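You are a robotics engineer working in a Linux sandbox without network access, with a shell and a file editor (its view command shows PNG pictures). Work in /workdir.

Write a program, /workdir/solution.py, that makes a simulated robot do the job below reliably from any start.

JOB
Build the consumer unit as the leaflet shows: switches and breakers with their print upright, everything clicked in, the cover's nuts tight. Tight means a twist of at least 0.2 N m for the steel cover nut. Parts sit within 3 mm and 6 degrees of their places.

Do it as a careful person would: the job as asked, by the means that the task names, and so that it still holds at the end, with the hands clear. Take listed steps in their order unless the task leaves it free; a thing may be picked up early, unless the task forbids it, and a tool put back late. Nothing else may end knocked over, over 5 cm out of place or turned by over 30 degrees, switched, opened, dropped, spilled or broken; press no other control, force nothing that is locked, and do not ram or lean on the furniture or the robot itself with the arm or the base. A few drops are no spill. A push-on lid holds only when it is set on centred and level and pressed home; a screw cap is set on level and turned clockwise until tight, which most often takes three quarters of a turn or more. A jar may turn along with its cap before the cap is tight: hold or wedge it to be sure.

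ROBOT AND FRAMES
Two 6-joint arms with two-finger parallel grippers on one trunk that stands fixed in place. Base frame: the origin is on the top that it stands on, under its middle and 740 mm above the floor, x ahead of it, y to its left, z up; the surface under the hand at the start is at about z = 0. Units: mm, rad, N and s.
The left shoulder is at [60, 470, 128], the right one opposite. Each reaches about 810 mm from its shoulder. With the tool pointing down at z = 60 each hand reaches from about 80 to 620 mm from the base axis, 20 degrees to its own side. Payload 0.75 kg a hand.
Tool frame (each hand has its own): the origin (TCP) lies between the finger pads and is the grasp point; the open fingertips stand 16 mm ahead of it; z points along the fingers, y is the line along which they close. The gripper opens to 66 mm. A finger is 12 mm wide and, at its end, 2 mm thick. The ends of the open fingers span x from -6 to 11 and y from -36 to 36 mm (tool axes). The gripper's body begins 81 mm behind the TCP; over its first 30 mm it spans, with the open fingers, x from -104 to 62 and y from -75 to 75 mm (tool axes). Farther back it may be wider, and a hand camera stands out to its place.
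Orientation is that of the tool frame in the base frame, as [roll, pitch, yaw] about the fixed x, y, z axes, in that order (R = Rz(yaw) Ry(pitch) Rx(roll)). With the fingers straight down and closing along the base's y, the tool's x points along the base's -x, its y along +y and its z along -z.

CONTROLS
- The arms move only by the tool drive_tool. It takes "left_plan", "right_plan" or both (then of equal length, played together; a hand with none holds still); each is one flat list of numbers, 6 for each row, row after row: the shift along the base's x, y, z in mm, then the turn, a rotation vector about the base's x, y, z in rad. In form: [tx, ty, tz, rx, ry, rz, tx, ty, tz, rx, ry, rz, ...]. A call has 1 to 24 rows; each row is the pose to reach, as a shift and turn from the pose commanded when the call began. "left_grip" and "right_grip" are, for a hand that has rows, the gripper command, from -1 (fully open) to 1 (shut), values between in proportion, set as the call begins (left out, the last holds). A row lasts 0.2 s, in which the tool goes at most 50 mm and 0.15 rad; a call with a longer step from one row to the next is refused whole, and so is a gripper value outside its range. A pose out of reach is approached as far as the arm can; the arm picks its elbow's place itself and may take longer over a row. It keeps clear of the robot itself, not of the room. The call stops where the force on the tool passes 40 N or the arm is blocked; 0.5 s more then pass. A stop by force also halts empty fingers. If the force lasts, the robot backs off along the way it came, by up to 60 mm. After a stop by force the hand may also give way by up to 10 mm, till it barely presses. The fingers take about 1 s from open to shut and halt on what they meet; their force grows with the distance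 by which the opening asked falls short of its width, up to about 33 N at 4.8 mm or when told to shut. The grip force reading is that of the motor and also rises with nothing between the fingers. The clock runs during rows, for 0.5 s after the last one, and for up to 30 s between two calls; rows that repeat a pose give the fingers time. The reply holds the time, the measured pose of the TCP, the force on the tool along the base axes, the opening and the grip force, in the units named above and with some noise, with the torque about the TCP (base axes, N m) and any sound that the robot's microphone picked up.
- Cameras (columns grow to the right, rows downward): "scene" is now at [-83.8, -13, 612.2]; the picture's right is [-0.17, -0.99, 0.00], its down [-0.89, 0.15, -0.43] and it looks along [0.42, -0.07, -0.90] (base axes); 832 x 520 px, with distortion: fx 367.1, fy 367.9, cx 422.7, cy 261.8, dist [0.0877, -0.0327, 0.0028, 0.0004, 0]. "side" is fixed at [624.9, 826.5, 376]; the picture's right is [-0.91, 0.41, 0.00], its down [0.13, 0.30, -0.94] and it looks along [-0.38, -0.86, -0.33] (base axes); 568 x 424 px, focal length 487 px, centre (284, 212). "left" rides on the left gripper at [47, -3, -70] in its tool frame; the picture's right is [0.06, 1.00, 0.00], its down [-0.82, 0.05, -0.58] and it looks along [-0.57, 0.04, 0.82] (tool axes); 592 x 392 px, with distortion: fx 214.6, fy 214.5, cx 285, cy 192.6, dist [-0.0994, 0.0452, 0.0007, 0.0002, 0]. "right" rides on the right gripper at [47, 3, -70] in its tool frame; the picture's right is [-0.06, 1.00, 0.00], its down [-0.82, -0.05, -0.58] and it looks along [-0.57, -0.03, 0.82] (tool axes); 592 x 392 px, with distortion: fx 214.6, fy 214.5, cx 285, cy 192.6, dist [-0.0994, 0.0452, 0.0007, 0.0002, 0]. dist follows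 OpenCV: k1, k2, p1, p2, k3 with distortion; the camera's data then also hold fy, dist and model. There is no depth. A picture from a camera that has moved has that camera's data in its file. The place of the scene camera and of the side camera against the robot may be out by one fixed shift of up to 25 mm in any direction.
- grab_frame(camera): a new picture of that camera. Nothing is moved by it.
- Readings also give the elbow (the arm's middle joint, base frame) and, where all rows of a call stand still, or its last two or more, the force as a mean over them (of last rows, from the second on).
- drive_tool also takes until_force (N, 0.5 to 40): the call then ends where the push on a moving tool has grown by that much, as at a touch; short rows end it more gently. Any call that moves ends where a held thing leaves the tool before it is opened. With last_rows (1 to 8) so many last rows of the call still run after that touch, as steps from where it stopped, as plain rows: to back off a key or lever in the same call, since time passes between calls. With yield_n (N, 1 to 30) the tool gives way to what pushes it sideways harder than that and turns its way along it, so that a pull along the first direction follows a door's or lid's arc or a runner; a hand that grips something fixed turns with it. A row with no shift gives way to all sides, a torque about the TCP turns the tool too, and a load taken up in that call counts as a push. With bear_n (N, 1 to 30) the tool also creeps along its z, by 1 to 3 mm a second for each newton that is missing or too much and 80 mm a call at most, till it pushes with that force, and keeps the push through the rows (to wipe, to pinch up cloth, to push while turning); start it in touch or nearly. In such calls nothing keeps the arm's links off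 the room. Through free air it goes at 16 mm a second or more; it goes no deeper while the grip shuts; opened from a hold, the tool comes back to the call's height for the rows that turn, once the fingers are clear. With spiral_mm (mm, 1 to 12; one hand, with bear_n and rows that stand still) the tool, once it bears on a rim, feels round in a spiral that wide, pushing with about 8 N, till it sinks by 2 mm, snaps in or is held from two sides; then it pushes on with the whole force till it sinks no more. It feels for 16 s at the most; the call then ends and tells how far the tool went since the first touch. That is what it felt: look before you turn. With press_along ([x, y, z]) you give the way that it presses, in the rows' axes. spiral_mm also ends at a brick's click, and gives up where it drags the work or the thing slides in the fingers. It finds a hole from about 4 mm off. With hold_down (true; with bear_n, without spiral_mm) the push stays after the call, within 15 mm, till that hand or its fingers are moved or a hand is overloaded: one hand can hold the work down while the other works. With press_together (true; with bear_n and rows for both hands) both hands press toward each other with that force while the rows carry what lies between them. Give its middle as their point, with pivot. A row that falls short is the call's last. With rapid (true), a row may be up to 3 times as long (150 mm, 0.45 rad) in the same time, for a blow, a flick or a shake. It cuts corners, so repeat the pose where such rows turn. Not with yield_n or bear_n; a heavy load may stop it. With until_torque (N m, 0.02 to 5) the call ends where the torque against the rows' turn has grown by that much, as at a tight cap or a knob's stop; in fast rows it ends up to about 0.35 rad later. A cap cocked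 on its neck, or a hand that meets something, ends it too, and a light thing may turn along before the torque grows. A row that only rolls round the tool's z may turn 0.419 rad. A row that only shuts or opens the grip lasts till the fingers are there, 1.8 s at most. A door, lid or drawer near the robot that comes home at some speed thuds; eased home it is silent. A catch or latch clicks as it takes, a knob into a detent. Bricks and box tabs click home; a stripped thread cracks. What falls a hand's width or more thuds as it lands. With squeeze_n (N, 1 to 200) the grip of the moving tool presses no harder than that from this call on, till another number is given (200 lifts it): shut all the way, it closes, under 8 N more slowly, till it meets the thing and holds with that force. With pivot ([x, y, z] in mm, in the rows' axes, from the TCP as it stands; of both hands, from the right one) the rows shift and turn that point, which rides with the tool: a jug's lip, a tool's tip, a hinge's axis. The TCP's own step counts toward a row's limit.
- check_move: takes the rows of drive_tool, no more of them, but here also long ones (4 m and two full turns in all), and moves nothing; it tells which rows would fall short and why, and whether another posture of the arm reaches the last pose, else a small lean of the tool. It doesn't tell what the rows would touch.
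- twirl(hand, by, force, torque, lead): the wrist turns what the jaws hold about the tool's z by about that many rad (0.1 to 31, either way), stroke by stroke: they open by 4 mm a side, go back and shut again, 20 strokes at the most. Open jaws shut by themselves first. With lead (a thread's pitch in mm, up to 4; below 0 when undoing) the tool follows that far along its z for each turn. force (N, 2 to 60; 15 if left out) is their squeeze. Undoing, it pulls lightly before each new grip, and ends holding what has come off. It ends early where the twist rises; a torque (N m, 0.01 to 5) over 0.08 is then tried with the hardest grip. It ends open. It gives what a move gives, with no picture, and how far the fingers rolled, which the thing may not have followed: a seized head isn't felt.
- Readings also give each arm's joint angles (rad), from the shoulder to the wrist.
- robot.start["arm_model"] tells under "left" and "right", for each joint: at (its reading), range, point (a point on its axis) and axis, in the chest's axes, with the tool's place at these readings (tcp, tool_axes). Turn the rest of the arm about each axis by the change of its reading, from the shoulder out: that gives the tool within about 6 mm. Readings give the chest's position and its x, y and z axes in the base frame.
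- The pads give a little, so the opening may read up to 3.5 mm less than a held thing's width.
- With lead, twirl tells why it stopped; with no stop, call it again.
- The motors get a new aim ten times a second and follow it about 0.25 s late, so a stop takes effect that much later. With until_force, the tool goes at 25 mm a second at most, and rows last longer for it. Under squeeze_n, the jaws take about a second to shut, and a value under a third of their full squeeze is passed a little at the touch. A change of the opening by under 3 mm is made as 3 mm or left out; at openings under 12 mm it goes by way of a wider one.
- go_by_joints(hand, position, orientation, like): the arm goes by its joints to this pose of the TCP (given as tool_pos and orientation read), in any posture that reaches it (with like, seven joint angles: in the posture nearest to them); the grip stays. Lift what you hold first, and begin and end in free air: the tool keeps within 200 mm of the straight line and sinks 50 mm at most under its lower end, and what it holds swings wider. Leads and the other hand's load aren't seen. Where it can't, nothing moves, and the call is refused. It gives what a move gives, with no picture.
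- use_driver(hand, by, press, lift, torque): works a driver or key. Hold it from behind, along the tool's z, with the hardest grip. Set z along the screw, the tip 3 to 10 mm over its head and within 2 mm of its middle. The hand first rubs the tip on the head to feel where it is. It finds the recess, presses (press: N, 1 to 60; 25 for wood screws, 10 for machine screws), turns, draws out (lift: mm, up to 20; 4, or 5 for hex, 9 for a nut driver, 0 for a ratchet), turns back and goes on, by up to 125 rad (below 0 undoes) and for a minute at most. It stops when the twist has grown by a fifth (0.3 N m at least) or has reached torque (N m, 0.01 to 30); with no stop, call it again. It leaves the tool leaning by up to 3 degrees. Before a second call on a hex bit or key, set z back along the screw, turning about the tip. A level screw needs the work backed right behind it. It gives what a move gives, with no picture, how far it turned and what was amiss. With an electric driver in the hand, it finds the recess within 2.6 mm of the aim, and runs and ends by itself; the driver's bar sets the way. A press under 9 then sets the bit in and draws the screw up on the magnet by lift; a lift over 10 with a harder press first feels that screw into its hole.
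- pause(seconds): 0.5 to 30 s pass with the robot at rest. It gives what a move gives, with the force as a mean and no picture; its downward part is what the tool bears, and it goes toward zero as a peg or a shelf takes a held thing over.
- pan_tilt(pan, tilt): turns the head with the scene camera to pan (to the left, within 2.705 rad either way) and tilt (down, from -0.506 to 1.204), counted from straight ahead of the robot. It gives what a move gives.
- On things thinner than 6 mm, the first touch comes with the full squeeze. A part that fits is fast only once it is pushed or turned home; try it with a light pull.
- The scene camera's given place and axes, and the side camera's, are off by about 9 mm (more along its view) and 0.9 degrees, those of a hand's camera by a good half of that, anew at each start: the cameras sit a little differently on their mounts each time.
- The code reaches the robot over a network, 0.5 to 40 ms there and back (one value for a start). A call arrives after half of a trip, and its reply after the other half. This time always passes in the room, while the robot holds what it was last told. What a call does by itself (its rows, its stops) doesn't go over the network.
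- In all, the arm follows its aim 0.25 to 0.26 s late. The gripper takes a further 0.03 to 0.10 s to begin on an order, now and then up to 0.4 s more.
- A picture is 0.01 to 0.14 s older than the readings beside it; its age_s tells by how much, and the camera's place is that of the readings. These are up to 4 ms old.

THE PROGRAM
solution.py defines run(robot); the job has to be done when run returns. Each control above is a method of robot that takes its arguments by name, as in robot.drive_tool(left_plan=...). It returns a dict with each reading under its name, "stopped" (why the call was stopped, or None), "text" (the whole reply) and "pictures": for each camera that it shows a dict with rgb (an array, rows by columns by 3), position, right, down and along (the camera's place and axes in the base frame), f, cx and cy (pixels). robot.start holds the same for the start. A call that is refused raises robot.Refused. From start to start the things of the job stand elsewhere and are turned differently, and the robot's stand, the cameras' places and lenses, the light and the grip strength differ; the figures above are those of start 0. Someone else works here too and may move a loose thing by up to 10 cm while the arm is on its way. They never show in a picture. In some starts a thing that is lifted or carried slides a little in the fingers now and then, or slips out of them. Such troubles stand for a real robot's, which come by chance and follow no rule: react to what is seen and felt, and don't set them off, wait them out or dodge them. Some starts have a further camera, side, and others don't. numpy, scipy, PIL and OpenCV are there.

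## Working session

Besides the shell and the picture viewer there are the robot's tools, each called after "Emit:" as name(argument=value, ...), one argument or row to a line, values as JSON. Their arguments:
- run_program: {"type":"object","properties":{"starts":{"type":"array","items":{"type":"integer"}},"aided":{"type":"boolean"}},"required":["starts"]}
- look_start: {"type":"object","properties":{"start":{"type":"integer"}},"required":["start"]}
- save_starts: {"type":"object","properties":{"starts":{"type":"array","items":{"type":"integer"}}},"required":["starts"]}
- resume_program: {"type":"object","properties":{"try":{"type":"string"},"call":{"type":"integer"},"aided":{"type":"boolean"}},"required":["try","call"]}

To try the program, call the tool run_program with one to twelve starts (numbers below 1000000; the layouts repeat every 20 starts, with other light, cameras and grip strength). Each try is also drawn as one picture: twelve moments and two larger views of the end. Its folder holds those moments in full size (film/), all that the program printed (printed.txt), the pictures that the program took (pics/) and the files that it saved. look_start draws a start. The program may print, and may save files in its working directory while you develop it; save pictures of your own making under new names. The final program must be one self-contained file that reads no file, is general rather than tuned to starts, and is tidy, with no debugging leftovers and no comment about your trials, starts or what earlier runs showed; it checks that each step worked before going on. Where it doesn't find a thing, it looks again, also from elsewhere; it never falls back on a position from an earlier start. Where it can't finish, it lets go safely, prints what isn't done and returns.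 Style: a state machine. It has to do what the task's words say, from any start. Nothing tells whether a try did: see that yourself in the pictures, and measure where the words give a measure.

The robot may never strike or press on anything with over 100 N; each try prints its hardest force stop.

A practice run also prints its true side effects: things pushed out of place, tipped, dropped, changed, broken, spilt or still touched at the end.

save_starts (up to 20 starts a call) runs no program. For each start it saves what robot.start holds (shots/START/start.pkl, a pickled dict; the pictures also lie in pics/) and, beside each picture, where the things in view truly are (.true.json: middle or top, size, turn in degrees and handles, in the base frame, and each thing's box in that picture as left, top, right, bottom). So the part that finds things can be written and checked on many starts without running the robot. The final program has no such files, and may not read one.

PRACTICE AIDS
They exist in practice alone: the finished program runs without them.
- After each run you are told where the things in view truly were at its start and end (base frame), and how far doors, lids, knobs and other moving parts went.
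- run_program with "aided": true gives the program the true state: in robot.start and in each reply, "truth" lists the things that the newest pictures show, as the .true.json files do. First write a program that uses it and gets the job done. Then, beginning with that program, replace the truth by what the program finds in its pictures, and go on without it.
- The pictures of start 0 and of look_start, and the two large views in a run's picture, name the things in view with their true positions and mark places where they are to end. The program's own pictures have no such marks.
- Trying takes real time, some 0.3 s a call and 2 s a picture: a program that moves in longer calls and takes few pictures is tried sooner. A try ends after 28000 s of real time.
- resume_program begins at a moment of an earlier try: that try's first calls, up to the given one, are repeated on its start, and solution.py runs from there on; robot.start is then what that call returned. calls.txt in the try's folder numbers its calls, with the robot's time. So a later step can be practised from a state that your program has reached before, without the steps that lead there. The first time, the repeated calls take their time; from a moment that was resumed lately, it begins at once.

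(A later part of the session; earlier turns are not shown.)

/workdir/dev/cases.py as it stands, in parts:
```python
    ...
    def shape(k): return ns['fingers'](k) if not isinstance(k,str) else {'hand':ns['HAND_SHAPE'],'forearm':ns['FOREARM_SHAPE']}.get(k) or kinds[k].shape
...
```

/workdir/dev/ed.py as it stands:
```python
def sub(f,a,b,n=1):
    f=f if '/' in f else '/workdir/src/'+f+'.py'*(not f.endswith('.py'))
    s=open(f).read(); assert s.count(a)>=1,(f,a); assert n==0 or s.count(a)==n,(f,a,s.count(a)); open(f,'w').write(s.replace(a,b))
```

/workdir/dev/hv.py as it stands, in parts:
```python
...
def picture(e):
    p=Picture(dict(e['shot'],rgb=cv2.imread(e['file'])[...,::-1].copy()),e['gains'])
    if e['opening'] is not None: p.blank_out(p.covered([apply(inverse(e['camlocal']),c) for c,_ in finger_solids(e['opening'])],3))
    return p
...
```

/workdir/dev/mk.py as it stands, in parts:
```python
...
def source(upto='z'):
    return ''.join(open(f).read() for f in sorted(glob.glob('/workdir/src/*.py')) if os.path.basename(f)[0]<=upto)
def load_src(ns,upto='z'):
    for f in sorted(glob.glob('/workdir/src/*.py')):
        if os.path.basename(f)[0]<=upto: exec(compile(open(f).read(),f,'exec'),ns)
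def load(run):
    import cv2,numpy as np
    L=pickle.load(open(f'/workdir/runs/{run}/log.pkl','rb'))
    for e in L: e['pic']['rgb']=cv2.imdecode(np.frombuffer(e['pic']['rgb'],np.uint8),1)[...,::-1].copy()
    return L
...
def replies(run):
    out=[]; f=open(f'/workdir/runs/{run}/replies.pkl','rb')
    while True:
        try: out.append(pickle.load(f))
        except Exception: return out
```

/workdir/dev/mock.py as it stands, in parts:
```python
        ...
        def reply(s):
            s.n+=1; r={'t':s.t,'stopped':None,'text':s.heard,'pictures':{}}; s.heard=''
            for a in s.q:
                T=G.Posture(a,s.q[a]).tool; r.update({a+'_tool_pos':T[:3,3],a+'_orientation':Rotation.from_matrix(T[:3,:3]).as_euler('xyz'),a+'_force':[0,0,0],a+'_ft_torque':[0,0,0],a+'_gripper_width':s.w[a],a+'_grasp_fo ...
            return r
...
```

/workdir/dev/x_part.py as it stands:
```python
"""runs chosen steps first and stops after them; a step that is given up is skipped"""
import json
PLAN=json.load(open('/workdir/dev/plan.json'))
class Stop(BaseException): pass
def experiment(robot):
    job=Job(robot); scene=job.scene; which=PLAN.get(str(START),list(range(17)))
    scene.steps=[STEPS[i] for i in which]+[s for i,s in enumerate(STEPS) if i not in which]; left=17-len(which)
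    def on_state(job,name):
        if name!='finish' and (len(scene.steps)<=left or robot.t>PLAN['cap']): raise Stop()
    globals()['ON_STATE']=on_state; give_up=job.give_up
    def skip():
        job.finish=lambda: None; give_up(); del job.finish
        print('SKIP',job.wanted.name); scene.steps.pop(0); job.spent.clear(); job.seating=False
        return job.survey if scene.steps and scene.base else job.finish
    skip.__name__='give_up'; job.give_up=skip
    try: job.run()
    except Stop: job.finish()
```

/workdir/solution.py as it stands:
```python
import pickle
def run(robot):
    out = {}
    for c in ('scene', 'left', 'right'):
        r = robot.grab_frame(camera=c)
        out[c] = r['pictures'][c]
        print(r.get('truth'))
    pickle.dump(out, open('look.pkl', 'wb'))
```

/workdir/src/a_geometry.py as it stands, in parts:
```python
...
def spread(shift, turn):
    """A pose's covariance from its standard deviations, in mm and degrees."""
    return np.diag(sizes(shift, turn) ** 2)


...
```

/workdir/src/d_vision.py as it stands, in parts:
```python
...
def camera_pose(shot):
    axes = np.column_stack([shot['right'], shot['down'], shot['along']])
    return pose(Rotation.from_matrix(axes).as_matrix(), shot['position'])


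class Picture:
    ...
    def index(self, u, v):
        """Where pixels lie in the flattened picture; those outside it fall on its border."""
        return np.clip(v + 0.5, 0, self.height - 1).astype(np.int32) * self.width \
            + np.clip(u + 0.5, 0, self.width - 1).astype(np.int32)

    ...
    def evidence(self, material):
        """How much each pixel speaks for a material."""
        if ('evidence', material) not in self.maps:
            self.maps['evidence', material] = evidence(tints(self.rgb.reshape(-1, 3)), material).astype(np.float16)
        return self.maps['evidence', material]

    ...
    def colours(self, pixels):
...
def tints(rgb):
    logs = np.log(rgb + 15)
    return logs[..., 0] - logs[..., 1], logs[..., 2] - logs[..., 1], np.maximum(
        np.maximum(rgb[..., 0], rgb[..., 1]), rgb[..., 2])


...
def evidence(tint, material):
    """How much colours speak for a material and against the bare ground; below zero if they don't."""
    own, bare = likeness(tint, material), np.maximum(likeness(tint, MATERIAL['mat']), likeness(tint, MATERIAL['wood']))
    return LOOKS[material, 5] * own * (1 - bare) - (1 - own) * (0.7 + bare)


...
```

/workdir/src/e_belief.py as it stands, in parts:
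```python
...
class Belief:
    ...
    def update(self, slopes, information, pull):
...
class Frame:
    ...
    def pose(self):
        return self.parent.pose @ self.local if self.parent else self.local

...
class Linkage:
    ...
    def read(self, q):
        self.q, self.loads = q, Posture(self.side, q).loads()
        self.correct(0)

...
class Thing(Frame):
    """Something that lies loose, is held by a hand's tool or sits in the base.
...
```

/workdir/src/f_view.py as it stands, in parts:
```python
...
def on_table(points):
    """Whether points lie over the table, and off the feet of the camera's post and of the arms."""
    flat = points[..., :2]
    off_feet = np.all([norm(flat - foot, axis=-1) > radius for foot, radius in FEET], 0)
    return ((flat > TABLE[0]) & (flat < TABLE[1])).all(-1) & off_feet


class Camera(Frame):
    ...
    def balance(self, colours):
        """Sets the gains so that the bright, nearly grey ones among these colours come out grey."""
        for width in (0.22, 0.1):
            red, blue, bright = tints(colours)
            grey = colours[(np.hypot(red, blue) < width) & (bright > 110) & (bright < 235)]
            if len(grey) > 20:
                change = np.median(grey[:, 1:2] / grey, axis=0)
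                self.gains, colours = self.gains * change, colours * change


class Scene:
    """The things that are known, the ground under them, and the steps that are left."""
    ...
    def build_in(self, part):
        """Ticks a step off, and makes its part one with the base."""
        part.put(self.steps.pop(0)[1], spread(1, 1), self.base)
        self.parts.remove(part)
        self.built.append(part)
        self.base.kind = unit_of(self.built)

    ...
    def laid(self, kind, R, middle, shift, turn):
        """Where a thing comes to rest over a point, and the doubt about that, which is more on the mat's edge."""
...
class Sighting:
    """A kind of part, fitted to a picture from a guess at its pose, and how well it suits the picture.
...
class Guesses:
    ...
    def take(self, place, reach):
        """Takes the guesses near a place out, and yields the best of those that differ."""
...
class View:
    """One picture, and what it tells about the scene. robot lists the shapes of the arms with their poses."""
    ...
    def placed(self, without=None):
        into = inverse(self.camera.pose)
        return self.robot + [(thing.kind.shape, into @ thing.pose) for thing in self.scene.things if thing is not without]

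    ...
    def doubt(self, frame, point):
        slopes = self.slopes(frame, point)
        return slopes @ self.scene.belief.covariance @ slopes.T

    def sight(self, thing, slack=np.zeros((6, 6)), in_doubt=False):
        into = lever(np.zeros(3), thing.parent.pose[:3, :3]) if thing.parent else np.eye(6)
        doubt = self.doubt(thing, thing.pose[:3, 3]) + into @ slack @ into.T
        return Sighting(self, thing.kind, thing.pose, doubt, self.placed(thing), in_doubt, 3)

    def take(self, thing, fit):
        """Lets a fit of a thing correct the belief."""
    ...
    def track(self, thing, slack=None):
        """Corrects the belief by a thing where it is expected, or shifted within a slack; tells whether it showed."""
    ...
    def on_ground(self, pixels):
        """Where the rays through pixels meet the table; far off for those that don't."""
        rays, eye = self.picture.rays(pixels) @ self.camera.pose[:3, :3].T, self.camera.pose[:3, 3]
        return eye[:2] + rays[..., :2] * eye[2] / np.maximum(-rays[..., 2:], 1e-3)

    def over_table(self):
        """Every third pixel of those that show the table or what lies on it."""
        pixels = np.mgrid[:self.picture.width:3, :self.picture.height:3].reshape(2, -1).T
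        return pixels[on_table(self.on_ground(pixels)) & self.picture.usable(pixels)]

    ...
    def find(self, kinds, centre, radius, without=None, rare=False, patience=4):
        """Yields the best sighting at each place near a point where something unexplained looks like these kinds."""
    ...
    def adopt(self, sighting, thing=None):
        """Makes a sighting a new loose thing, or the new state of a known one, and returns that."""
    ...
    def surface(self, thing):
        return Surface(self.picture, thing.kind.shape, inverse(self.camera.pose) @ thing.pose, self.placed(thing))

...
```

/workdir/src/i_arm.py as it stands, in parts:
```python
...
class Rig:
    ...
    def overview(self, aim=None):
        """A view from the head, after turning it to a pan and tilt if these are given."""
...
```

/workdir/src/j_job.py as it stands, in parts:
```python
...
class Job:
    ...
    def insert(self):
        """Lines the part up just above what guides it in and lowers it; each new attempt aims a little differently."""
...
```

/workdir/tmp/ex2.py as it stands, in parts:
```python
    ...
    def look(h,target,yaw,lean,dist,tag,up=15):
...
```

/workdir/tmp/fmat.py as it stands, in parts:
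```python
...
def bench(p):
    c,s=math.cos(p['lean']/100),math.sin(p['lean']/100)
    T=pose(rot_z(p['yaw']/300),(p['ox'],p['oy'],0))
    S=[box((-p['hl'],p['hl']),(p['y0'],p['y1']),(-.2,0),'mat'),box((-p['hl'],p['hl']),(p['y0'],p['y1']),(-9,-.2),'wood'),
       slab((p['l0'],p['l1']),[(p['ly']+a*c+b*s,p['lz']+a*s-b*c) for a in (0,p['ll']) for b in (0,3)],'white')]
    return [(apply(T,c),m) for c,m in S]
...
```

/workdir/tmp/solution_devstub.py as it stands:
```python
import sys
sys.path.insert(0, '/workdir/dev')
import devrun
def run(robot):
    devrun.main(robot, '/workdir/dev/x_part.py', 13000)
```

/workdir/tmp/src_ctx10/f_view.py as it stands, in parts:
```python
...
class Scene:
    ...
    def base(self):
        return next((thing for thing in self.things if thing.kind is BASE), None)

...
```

```bash
cd /workdir; export OMP_NUM_THREADS=1 OPENBLAS_NUM_THREADS=1; cat > tmp/g4.py <<'E'
import sys,os,pickle; sys.path.insert(0,'/workdir/dev')
import mk,numpy as np,time
ns={}; mk.load_src(ns); globals().update(ns)
start=pickle.load(open('/workdir/shots/19/start.pkl','rb')); look=pickle.load(open('/workdir/runs/025_start119/look.pkl','rb'))
rep=mk.replies('024_start119'); print(len(rep), type(rep[0]))
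last=[r for r in rep[:862] if 'left_tool_pos' in (r[-1] if isinstance(r,tuple) else r)][-1]; last=last[-1] if isinstance(last,tuple) else last
class R:
    class Refused(Exception): pass
    def grab_frame(s,camera): return {'text':'','pictures':{camera:look[camera]}}
    def pan_tilt(s,**k): return dict(last,text='')
R=R(); R.start=start
job=Job(R); sc=job.scene
view=job.rig.overview((0,1))
D=dict(pickle.load(open('/workdir/tmp/scene19.pkl','rb')))
sc.bench=Thing(sc.belief,BENCH,D['bench'],spread(3,1)); sc.base=Thing(sc.belief,BASE,D['base'],spread(3,1))
for k,s in STEPS[:-2]:
    p=Thing(sc.belief,k,np.eye(4),spread(1,1)); sc.parts.append(p); sc.build_in(p)
print(view.track(sc.base,NUDGE))
t=time.process_time()
for s in view.find((GROMMET,NUT),TABLE.mean(0),620,rare=True):
    print(s.kind.name,s.pose[:3,3].round(),round(s.fit.match,2),round(s.surface.match,2),s.pose[2,2].round(1)); sc.parts.append(view.adopt(s))
print(time.process_time()-t)
E
python3 tmp/g4.py
```

```text
1186 <class 'tuple'>
False
2.125553362
```

```bash
cd /workdir; export OMP_NUM_THREADS=1 OPENBLAS_NUM_THREADS=1; cat >> tmp/g4.py <<'E'
print(last['left_tool_pos'],last['t'],sc.base.pose[:3,3],sc.bench.pose[:3,3],job.rig.head.gains)
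s=view.sight(sc.base,NUDGE); print(s.fit.match,s.surface.match,s.fit.support)
px=np.array([[613/1.4,533/1.4],[870/1.4,436/1.4]]); g=view.on_ground(px); print(g,on_table(g))
for p in g:
    T,d=sc.laid(NUT,np.eye(3),np.array([*p,0]),8,8); s2=Sighting(view,NUT,T,d+view.doubt(sc.bench,T[:3,3]),view.placed(),True,2)
    print(s2.pose[:3,3].round(),s2.good,s2.fit.match,s2.surface.match,s2.fit.support,s2.merit)
free=view.free(None).reshape(view.picture.valid.shape)
ev=view.picture.evidence(NUT.shape.face_paint[0]).reshape(free.shape)
import cv2
im=np.clip(view.picture.rgb,0,255).astype(np.uint8).copy(); im[~free]//=3
cv2.imwrite('tmp/v.png',np.vstack([im[...,::-1],cv2.cvtColor(np.uint8(np.clip(128+100*ev,0,255)),cv2.COLOR_GRAY2BGR)]))
E
python3 tmp/g4.py
```

```text
1186 <class 'tuple'>
False
2.191911680999999
[189.1, 11.8, 86.1] 1350.0 [420.78991586 -66.02970838   9.10388962] [420.53113838 -66.06611413   9.13304302] [1.02604751 1.         0.89427396]
0.6874379488744509 0.29575211184117367 65.07784826693265
[[  87.57613168  -26.08199049]
 [ 216.03160192 -377.71145714]] [ True  True]
[ 71. -25.  55.] True 0.9316762671247495 0.5756229805255361 44.189283202748115 323.12376685509713
[ 200. -347.   25.] True 0.9196765424610358 0.7841590861213458 43.54602854992062 1336.488778255289
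```

View /workdir/tmp/v.png

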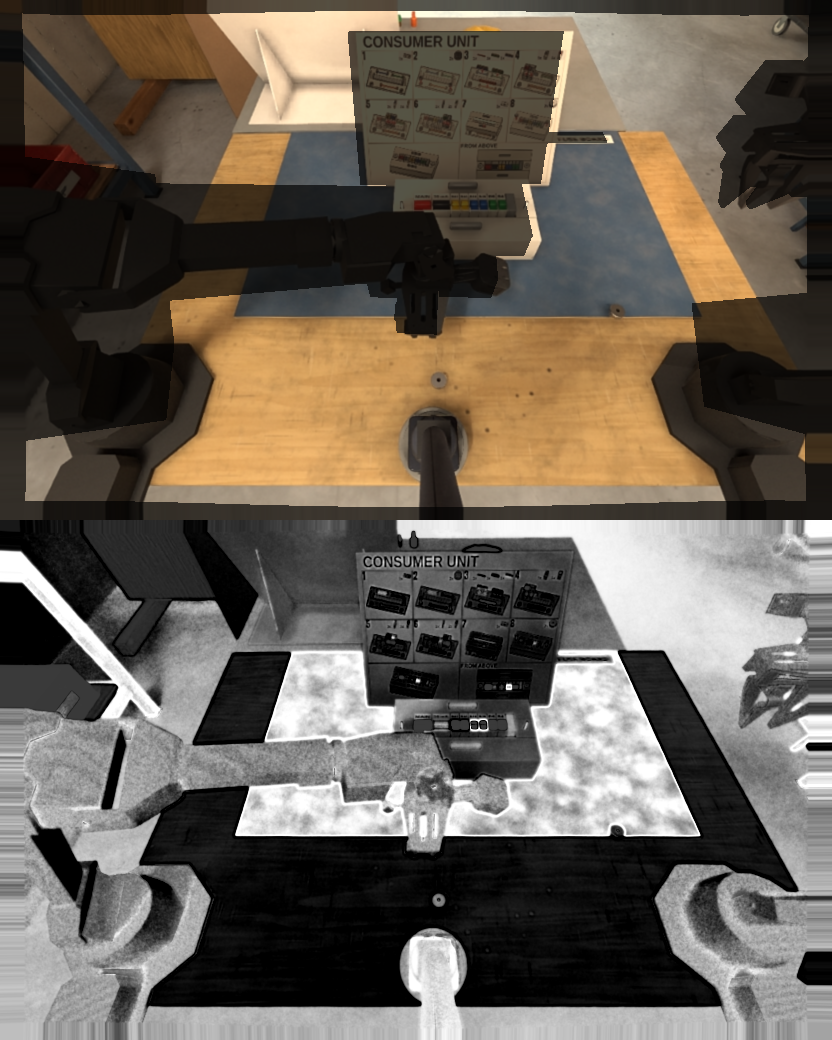

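```bash
cd /workdir; export OMP_NUM_THREADS=1 OPENBLAS_NUM_THREADS=1; cat > tmp/g6.py <<'E'
import sys,os,pickle; sys.path.insert(0,'/workdir/dev')
import mk,numpy as np,time
ns={}; mk.load_src(ns); globals().update(ns)
look=pickle.load(open('/workdir/runs/025_start119/look.pkl','rb'))
def gains(shot,old):
    ns['TABLE'][0,0]=85 if old else 30
    ns['FEET'][:]=[(np.zeros(2),125 if old else 68),*((s[:2],125 if old else 120) for s in SHOULDERS.values())]
    sc=Scene(); cam=Camera(sc.belief,'scene',camera_pose(shot),spread(16,1)); v=View(sc,cam,shot,[])
    px=v.over_table(); c=v.picture.colours(px); r,b,br=tints(c); n=((np.hypot(r,b)<.22)&(br>110)&(br<235)).sum()
    cam.balance(c); return cam.gains.round(3),n,v,px,c
for N in range(20):
    shot=pickle.load(open(f'/workdir/shots/{N}/start.pkl','rb'))['pictures']['scene']
    print(N,gains(shot,1)[:2],gains(shot,0)[:2])
g,n,v,px,c=gains(look['scene'],0); print(gains(look['scene'],1)[:2],g,n)
import cv2
im=look['scene']['rgb'].copy(); print(im[300,500],im[245,490],im[200,600],im[380,300],im[150,800])
r,b,br=tints(c); sel=(np.hypot(r,b)<.22)&(br>110)&(br<235)
im=np.clip(v.picture.rgb,0,255).astype(np.uint8).copy()
for p in px[sel]: cv2.circle(im,tuple(map(int,p)),1,(255,0,255),-1)
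cv2.imwrite('tmp/v.png',im[...,::-1])
E
python3 tmp/g6.py; grep -n "def tints" -A8 src/d_vision.py
```

```text
0 (array([0.958, 1.   , 1.027]), np.int64(3142)) (array([0.958, 1.   , 1.027]), np.int64(3148))
1 (array([0.956, 1.   , 1.028]), np.int64(3056)) (array([0.956, 1.   , 1.028]), np.int64(3060))
2 (array([0.918, 1.   , 1.068]), np.int64(2509)) (array([0.918, 1.   , 1.068]), np.int64(2509))
3 (array([0.939, 1.   , 1.025]), np.int64(4192)) (array([0.939, 1.   , 1.025]), np.int64(4194))
4 (array([0.951, 1.   , 1.018]), np.int64(2534)) (array([0.951, 1.   , 1.018]), np.int64(2536))
5 (array([1.064, 1.   , 0.954]), np.int64(3695)) (array([1.064, 1.   , 0.954]), np.int64(4249))
6 (array([0.938, 1.   , 1.036]), np.int64(3413)) (array([0.938, 1.   , 1.036]), np.int64(3421))
7 (array([0.933, 1.   , 1.06 ]), np.int64(2554)) (array([0.933, 1.   , 1.06 ]), np.int64(2561))
8 (array([0.905, 1.   , 1.126]), np.int64(4784)) (array([0.905, 1.   , 1.126]), np.int64(4786))
9 (array([0.952, 1.   , 1.015]), np.int64(2344)) (array([0.952, 1.   , 1.015]), np.int64(2344))
10 (array([0.918, 1.   , 1.053]), np.int64(2747)) (array([0.918, 1.   , 1.053]), np.int64(2752))
11 (array([0.935, 1.   , 1.082]), np.int64(3002)) (array([0.935, 1.   , 1.082]), np.int64(3005))
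12 (array([0.945, 1.   , 1.067]), np.int64(3224)) (array([0.945, 1.   , 1.067]), np.int64(3231))
13 (array([0.921, 1.   , 1.042]), np.int64(2615)) (array([0.921, 1.   , 1.042]), np.int64(2615))
14 (array([0.956, 1.   , 1.025]), np.int64(2174)) (array([0.956, 1.   , 1.025]), np.int64(2174))
15 (array([0.962, 1.   , 1.038]), np.int64(3180)) (array([0.962, 1.   , 1.038]), np.int64(3193))
16 (array([0.936, 1.   , 1.05 ]), np.int64(2657)) (array([0.936, 1.   , 1.05 ]), np.int64(2663))
17 (array([0.965, 1.   , 1.022]), np.int64(2183)) (array([0.965, 1.   , 1.022]), np.int64(2187))
18 (array([0.926, 1.   , 1.08 ]), np.int64(3436)) (array([0.926, 1.   , 1.08 ]), np.int64(3448))
19 (array([0.914, 1.   , 1.107]), np.int64(2557)) (array([0.914, 1.   , 1.107]), np.int64(2557))
(array([1.025, 1.   , 0.894]), np.int64(2454)) [1.026 1.    0.894] 2476
[67 77 92] [232 204 182] [104 107 118] [212 163 107] [27 21 17]
103:def tints(rgb):
104-    logs = np.log(rgb + 15)
105-    return logs[..., 0] - logs[..., 1], logs[..., 2] - logs[..., 1], np.maximum(
106-        np.maximum(rgb[..., 0], rgb[..., 1]), rgb[..., 2])
107-
108-
109-def likeness(tint, material):
110-    """How well colours suit a material, from 0 to 1."""
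111-    red, blue, bright = tint
```

View /workdir/tmp/v.png

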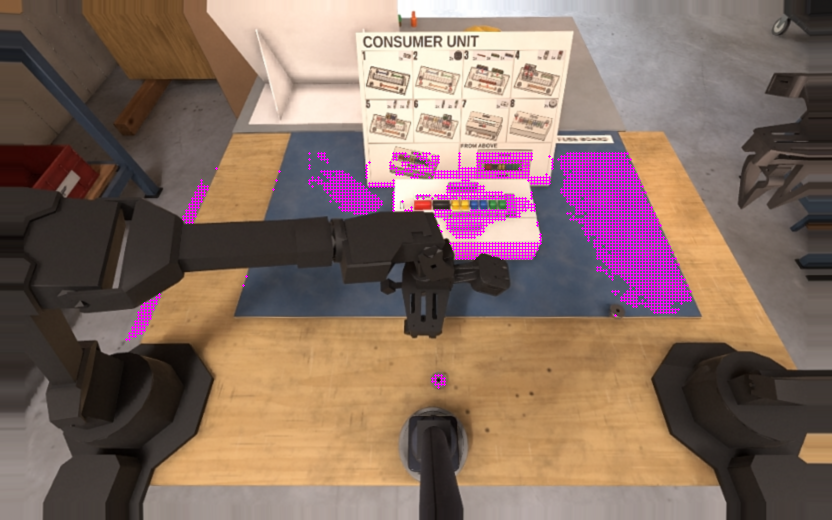

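```bash
cd /workdir; export OMP_NUM_THREADS=1 OPENBLAS_NUM_THREADS=1; sed -n 60,135p src/d_vision.py; cat > tmp/g7.py <<'E'
import sys,os,pickle; sys.path.insert(0,'/workdir/dev')
import mk,numpy as np,time
ns={}; mk.load_src(ns); globals().update(ns)
look=pickle.load(open('/workdir/runs/025_start119/look.pkl','rb'))
def bal(colours,rel):
    gains=np.ones(3)
    for width in (0.22,0.1):
        red,blue,bright=tints(colours)
        ok=(np.hypot(red,blue)<width)&(bright>110)&(bright<235)
        if rel and ok.sum()>20: ok&=bright>rel*np.percentile(bright[ok],90)
        grey=colours[ok]
        if len(grey)>20:
            change=np.median(grey[:,1:2]/grey,axis=0); gains,colours=gains*change,colours*change
    return '%.3f %.3f n%4d'%(gains[0],gains[2],len(grey))
def test(shot):
    sc=Scene(); cam=Camera(sc.belief,'scene',camera_pose(shot),spread(16,1)); v=View(sc,cam,shot,[])
    c=v.picture.colours(v.over_table()); return bal(c,0)+' > '+bal(c,.7)
for N in range(20):
    P=pickle.load(open(f'/workdir/shots/{N}/start.pkl','rb'))['pictures']
    print(N,' | '.join(test(P[c]) for c in ('scene','left','right')))
print(' | '.join(test(look[c]) for c in ('scene','left','right')))
E
python3 tmp/g7.py
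```

```text
        return self.maps['suits']

    def evidence(self, material):
        """How much each pixel speaks for a material."""
        if ('evidence', material) not in self.maps:
            self.maps['evidence', material] = evidence(tints(self.rgb.reshape(-1, 3)), material).astype(np.float16)
        return self.maps['evidence', material]

    def edges(self, scale):
        """Edge strength by doubled direction, smeared over about that many pixels."""
        if 'tensor' not in self.maps:
            du, dv = (cv2.Sobel(self.rgb, -1, *d, scale=1 / 8) for d in ((1, 0), (0, 1)))
            uu, vv, uv = (du * du).sum(2), (dv * dv).sum(2), (du * dv).sum(2)
            self.maps['tensor'] = np.dstack([uu - vv, 2 * uv]) / (uu + vv + 9 ** 2)[..., None]
        if ('edges', scale) not in self.maps:
            smeared = cv2.GaussianBlur(self.maps['tensor'] * self.valid[..., None], (0, 0), scale * 0.7)
            smeared *= 1 + 0.4 * scale
            self.maps['edges', scale] = (smeared / np.maximum(1, norm(smeared, axis=2))[..., None]).reshape(-1, 2).T.copy()
        return self.maps['edges', scale]

    def pixel(self, x, y, z):
        scale = self.f / np.maximum(z, 1e-3)
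        return x * scale + self.centre[0], y * scale + self.centre[1]

    def project(self, points):
        return np.stack(self.pixel(*np.moveaxis(points, -1, 0)), -1)

    def rays(self, pixels):
        flat = (np.asarray(pixels, float) - self.centre) / self.f
        return unit(np.concatenate([flat, np.ones_like(flat[..., :1])], -1))

    def shows(self, points):
        return (points[..., 2] > 15) & self.usable(self.project(points))

    def colours(self, pixels):
        pixels = np.asarray(pixels, np.float32)
        if not len(pixels):
            return np.zeros((*pixels.shape[:-1], 3))
        grid = pixels.reshape(len(pixels), -1, 2)
        found = cv2.remap(self.rgb, grid, None, cv2.INTER_LINEAR, borderMode=cv2.BORDER_REPLICATE)
        return found.reshape(*pixels.shape[:-1], 3)


def tints(rgb):
    logs = np.log(rgb + 15)
    return logs[..., 0] - logs[..., 1], logs[..., 2] - logs[..., 1], np.maximum(
        np.maximum(rgb[..., 0], rgb[..., 1]), rgb[..., 2])


def likeness(tint, material):
    """How well colours suit a material, from 0 to 1."""
    red, blue, bright = tint
    want_red, want_blue, stray, dimmest, brightest, _ = np.moveaxis(LOOKS[material], -1, 0)
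    off = ((red - want_red) ** 2 + (blue - want_blue) ** 2) / (2.2 * stray) ** 2
    off = off + (np.maximum(np.maximum(dimmest - bright, bright - brightest), 0) / 20) ** 2
    return 1 / (1 + off ** 2)


def allowance(tint, material):
    """Like likeness, but it allows for glare and shade, which fade a colour, and for light thrown back by the wood."""
    red, blue, bright = tint
    want_red, want_blue, stray, dimmest, brightest, _ = np.moveaxis(LOOKS[material], -1, 0)
    faintest = np.clip(np.minimum((245 - bright) / 90, bright / 80), 0, 1)
    strength = np.clip((red * want_red + blue * want_blue) / (want_red ** 2 + want_blue ** 2 + 1e-6), faintest, 1)
    red, blue = red - strength * want_red, blue - strength * want_blue
    warmth = np.clip(0.55 * red - 0.83 * blue, 0, np.clip((150 - bright) / 400, 0, 0.17))
    off = ((red - 0.55 * warmth) ** 2 + (blue + 0.83 * warmth) ** 2) / (2.2 * stray + 0.1) ** 2
    off = off + (np.maximum(np.maximum(0.5 * dimmest - bright, bright - 1.4 * brightest), 0) / 20) ** 2
    return np.maximum(likeness(tint, material), 0.65 / (1 + off ** 2))


def evidence(tint, material):
    """How much colours speak for a material and against the bare ground; below zero if they don't."""
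    own, bare = likeness(tint, material), np.maximum(likeness(tint, MATERIAL['mat']), likeness(tint, MATERIAL['wood']))
    return LOOKS[material, 5] * own * (1 - bare) - (1 - own) * (0.7 + bare)

0 0.958 1.027 n2460 > 0.962 1.028 n1738 | 0.901 1.052 n3757 > 0.906 1.054 n2178 | 0.977 1.008 n5546 > 0.989 1.005 n3675
1 0.956 1.028 n2783 > 0.958 1.027 n2223 | 0.983 1.024 n2656 > 0.983 1.024 n2072 | 0.980 1.014 n2258 > 0.980 1.015 n1564
2 0.918 1.068 n2546 > 0.921 1.067 n1678 | 0.907 1.054 n1916 > 0.909 1.054 n1190 | 0.903 1.089 n4292 > 0.909 1.089 n2240
3 0.939 1.025 n4006 > 0.939 1.027 n2823 | 0.927 1.035 n2038 > 0.929 1.036 n1133 | 0.944 1.027 n3042 > 0.944 1.027 n2515
4 0.951 1.018 n2645 > 0.954 1.017 n1908 | 0.936 1.020 n1550 > 0.940 1.016 n 978 | 0.981 1.002 n3783 > 0.981 1.002 n3460
5 1.064 0.954 n3422 > 1.064 0.956 n2496 | 0.950 1.004 n3525 > 0.953 1.006 n2118 | 0.945 1.014 n5316 > 0.946 1.015 n3347
6 0.938 1.036 n3618 > 0.939 1.035 n2271 | 0.960 1.018 n2065 > 0.964 1.017 n1008 | 0.982 1.022 n4637 > 0.984 1.022 n3077
7 0.933 1.060 n2093 > 0.934 1.059 n1451 | 1.130 0.842 n 996 > 0.932 1.076 n1636 | 1.041 0.977 n4803 > 1.044 0.974 n3138
8 0.905 1.126 n3407 > 0.908 1.129 n1967 | 0.929 1.031 n2583 > 0.933 1.033 n1395 | 0.907 1.077 n4367 > 0.910 1.077 n2644
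9 0.952 1.015 n2243 > 0.952 1.016 n1650 | 0.983 1.002 n2218 > 0.985 1.004 n1453 | 0.938 1.011 n4736 > 0.942 1.011 n3139
10 0.918 1.053 n2684 > 0.920 1.051 n1964 | 0.941 1.047 n2689 > 0.944 1.046 n1766 | 0.938 1.038 n 799 > 0.906 1.077 n 388
11 0.935 1.082 n2694 > 0.936 1.081 n1835 | 1.008 1.008 n2784 > 1.007 1.010 n1797 | 0.991 1.037 n5528 > 0.991 1.037 n3374
12 0.945 1.067 n3111 > 0.945 1.069 n1917 | 0.916 1.064 n1984 > 0.918 1.065 n1061 | 0.926 1.072 n1619 > 0.928 1.074 n1252
13 0.921 1.042 n2083 > 0.924 1.041 n1507 | 0.899 1.053 n3575 > 0.905 1.054 n1925 | 0.893 1.073 n4551 > 0.898 1.068 n2609
14 0.956 1.025 n2188 > 0.956 1.025 n1492 | 0.953 1.027 n1584 > 0.957 1.027 n1024 | 0.951 1.037 n3660 > 0.952 1.036 n3342
15 0.962 1.038 n3036 > 0.959 1.042 n1774 | 0.969 1.024 n2829 > 0.970 1.024 n1809 | 0.959 0.988 n4115 > 0.961 0.988 n2561
16 0.936 1.050 n2482 > 0.937 1.050 n1830 | 0.972 1.017 n2353 > 0.973 1.017 n1620 | 0.942 1.069 n2830 > 0.941 1.069 n2124
17 0.965 1.022 n1996 > 0.965 1.024 n1425 | 0.953 1.038 n2504 > 0.955 1.038 n1648 | 0.963 1.034 n2789 > 0.962 1.035 n2063
18 0.926 1.080 n2823 > 0.926 1.082 n1687 | 0.945 1.053 n1855 > 0.941 1.060 n1855 | 0.899 1.076 n4784 > 0.908 1.072 n3125
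19 0.914 1.107 n2723 > 0.917 1.104 n1887 | 0.967 1.068 n2959 > 0.970 1.067 n1996 | 0.909 1.095 n4483 > 0.914 1.090 n2614
1.026 0.894 n  24 > 0.885 1.116 n1005 | 0.913 1.094 n2375 > 0.913 1.094 n1962 | 1.085 0.857 n   1 > 0.919 1.075 n 637
```

```bash
cd /workdir; export OMP_NUM_THREADS=1 OPENBLAS_NUM_THREADS=1; python3 - <<'E'
import sys; sys.path.insert(0,'dev')
from ed import sub
sub('f_view','''            grey = colours[(np.hypot(red, blue) < width) & (bright > 110) & (bright < 235)]
            if len(grey) > 20:
                change''','''            pale = (np.hypot(red, blue) < width) & (bright > 110) & (bright < 235)
            if pale.sum() > 20:
                grey = colours[pale & (bright > 0.7 * np.percentile(bright[pale], 90))]
                change''')
s=open('tmp/g4.py').read()
s=s.replace("print(view.track(sc.base,NUDGE))","sb=Sighting(view,BENCH,D['bench'],spread((15, 15, 1), (0.1, 0.1, 2))+view.doubt(None,D['bench'][:3,3]),view.robot); print('bench',sb.fit.match); view.take(sc.bench,sb.fit); print(view.track(sc.base,NUDGE))")
s=s[:s.index("print(last['left_tool_pos']")]
open('tmp/g4.py','w').write(s)
E
python3 tmp/g4.py
```

```text
1186 <class 'tuple'>
bench 0.9692483723739188
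True
nut [100. -13.   1.] 0.99 0.96 1.0
nut [ 222. -336.   10.] 0.98 0.94 1.0
grommet [ 258. -130.   23.] 0.72 0.97 -0.0
grommet [ 318. -142.   16.] 0.74 0.97 0.7
grommet [202. -22.  15.] 0.73 0.93 -0.1
0.8234052829999996
```

```bash
cd /workdir; export OMP_NUM_THREADS=1 OPENBLAS_NUM_THREADS=1; python3 - <<'E'
import sys; sys.path.insert(0,'dev')
from ed import sub
sub('i_arm','''        self.robot, self.scene = robot, scene
''','''        self.robot, self.scene, self.time = robot, scene, 0.0
''')
sub('i_arm','''        if control != 'grab_frame':
            for arm''','''        if control != 'grab_frame':
            self.time = reply['t']
            for arm''')
sub('j_job','''print(f'Setback: {setback}')''','''print(f'Setback at {self.rig.time:.0f} s: {setback}')''')
E
sed -n 1,40p src/a_geometry.py; grep -n "Setback" dev/*.py | cut -c1-140; (python3 dev/mock.py 16 > tmp/m16.out 2>&1 &) ; python3 dev/mock.py 19 | cut -c1-900; sleep 5; cut -c1-900 tmp/m16.out
```

```text
"""Builds the consumer unit that the leaflet shows.

The parts are found by fitting solid models to the edges in the pictures; the same fits calibrate
the soft arms while they work. A planner strings picks, hand-overs and set-downs together until a
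hand holds a part the way it goes in, and a state machine carries that out and checks each step.
Lengths are in mm, angles in rad, poses are 4 x 4 matrices.
"""
import collections
import contextlib
import functools
import itertools
import math
import re
from math import pi, radians

import cv2
import numpy as np
from numpy.linalg import norm
from scipy.sparse import csr_matrix
from scipy.sparse.csgraph import dijkstra
from scipy.spatial import ConvexHull
from scipy.spatial.transform import Rotation

cv2.setNumThreads(1)


# ---------------------------------------------------------------- poses

UP = np.array([0.0, 0.0, 1.0])


def rot_x(a):
    c, s = math.cos(a), math.sin(a)
    return np.array([[1, 0, 0], [0, c, -s], [0, s, c]])


def rot_y(a):
    c, s = math.cos(a), math.sin(a)
    return np.array([[c, 0, s], [0, 1, 0], [-s, 0, c]])

dev/brief.py:9:        elif l.startswith('Setback'): line+='<%s>'%l[9:].replace('the ','')[:60]
dev/mock.py:91:            elif l.startswith(('Setback','SKIP')) or 'Error' in l: line+='<'+l[:70]+'> '
dev/stock.py:5:        if 'Error' in l or 'Setback' in l: print('  ',l)
dev/x_stage.py:21:            except Setback as e: print('..',e)
dev/x_stock.py:12:            except Setback as e: print('Setback',e); break
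dev/x_survey.py:7:        except Setback as e: print('SETBACK',e)
19 t1277 calls 577 pics 266 cpu 32  | grom pL0 SL0  | grom pR10 SR10  | busb pR15 SR15  | eart pL12 hL46 SR0  | neut pL14 hL43 SR15  | main pL44 dL45 pR15 SR16  | trip pL11 dL0 pL45 dL45 pR15 SR15  | yell pL1 dL0 pR15 SR15  | yell pL0 dL0 pR15 SR15  | blue pL0 dL0 pR0 SR0  | blue pL1 dL0 pR0 SR0  | gree pL0 dL0 pR0 SR0  | gree pL0 dL0 pR0 SR0  | blan pR0 dR0 pR30 dR59 pR0 SR0  | cove pR0 SR0  | nut pR0 dR0 pL0 SL0  | nut pR18 SR0 
16 t1156 calls 545 pics 259 cpu 30  | grom pL15 SL0  | grom pL0 dL0 pR0 SR0  | busb pR1 SR0  | eart pR0 SR0  | neut pR17 hR51 SL15  | main  | main  | main pL0 dL0 pL45 dL45 pL0 SL0  | trip  | trip  | trip pL12 dL0 pL30 dL60 pR15 SR15  | yell pL0 dL0 pR15 SR15  | yell pL0 dL0 pR15 SR15  | blue pL0 dL1 pR15 SR15  | blue pL0 dL0 pR15 SR15  | gree pL0 dL0 pR15 SR16  | gree pL0 dL0 pR15 SR15  | blan pR0 SR0  | cove pR0 SR0  | nut pL13 SL0  | nut pR6 SR0 
```

```bash
cd /workdir; export OMP_NUM_THREADS=1 OPENBLAS_NUM_THREADS=1; cp -r src tmp/src_v26; python3 -c "
import sys; sys.path.insert(0,'dev'); import mk
open('solution.py','w').write(mk.source())"; wc solution.py; python3 -c "
import time; t=time.process_time(); import solution; print(time.process_time()-t, solution.run)"; grep -n "open(\|pickle\|truth\|START\|print(" solution.py; awk 'length>130' solution.py | wc -l
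df -h /workdir | tail -1
```

```text
  2683  16452 137718 solution.py
1.104836325 <function run at 0x7fa2346c3ba0>
1173:    def reopen(self, part):
2192:                print(f'Setback at {self.rig.time:.0f} s: {setback}')
2632:            scene.reopen(self.part)
2670:        print('Not done:', ', '.join(kind.name for kind, _ in self.scene.steps))
2675:            print('Not done: a part has come out of its latch')
2
/dev/vda        252G  2.2G   80G   3% /
```

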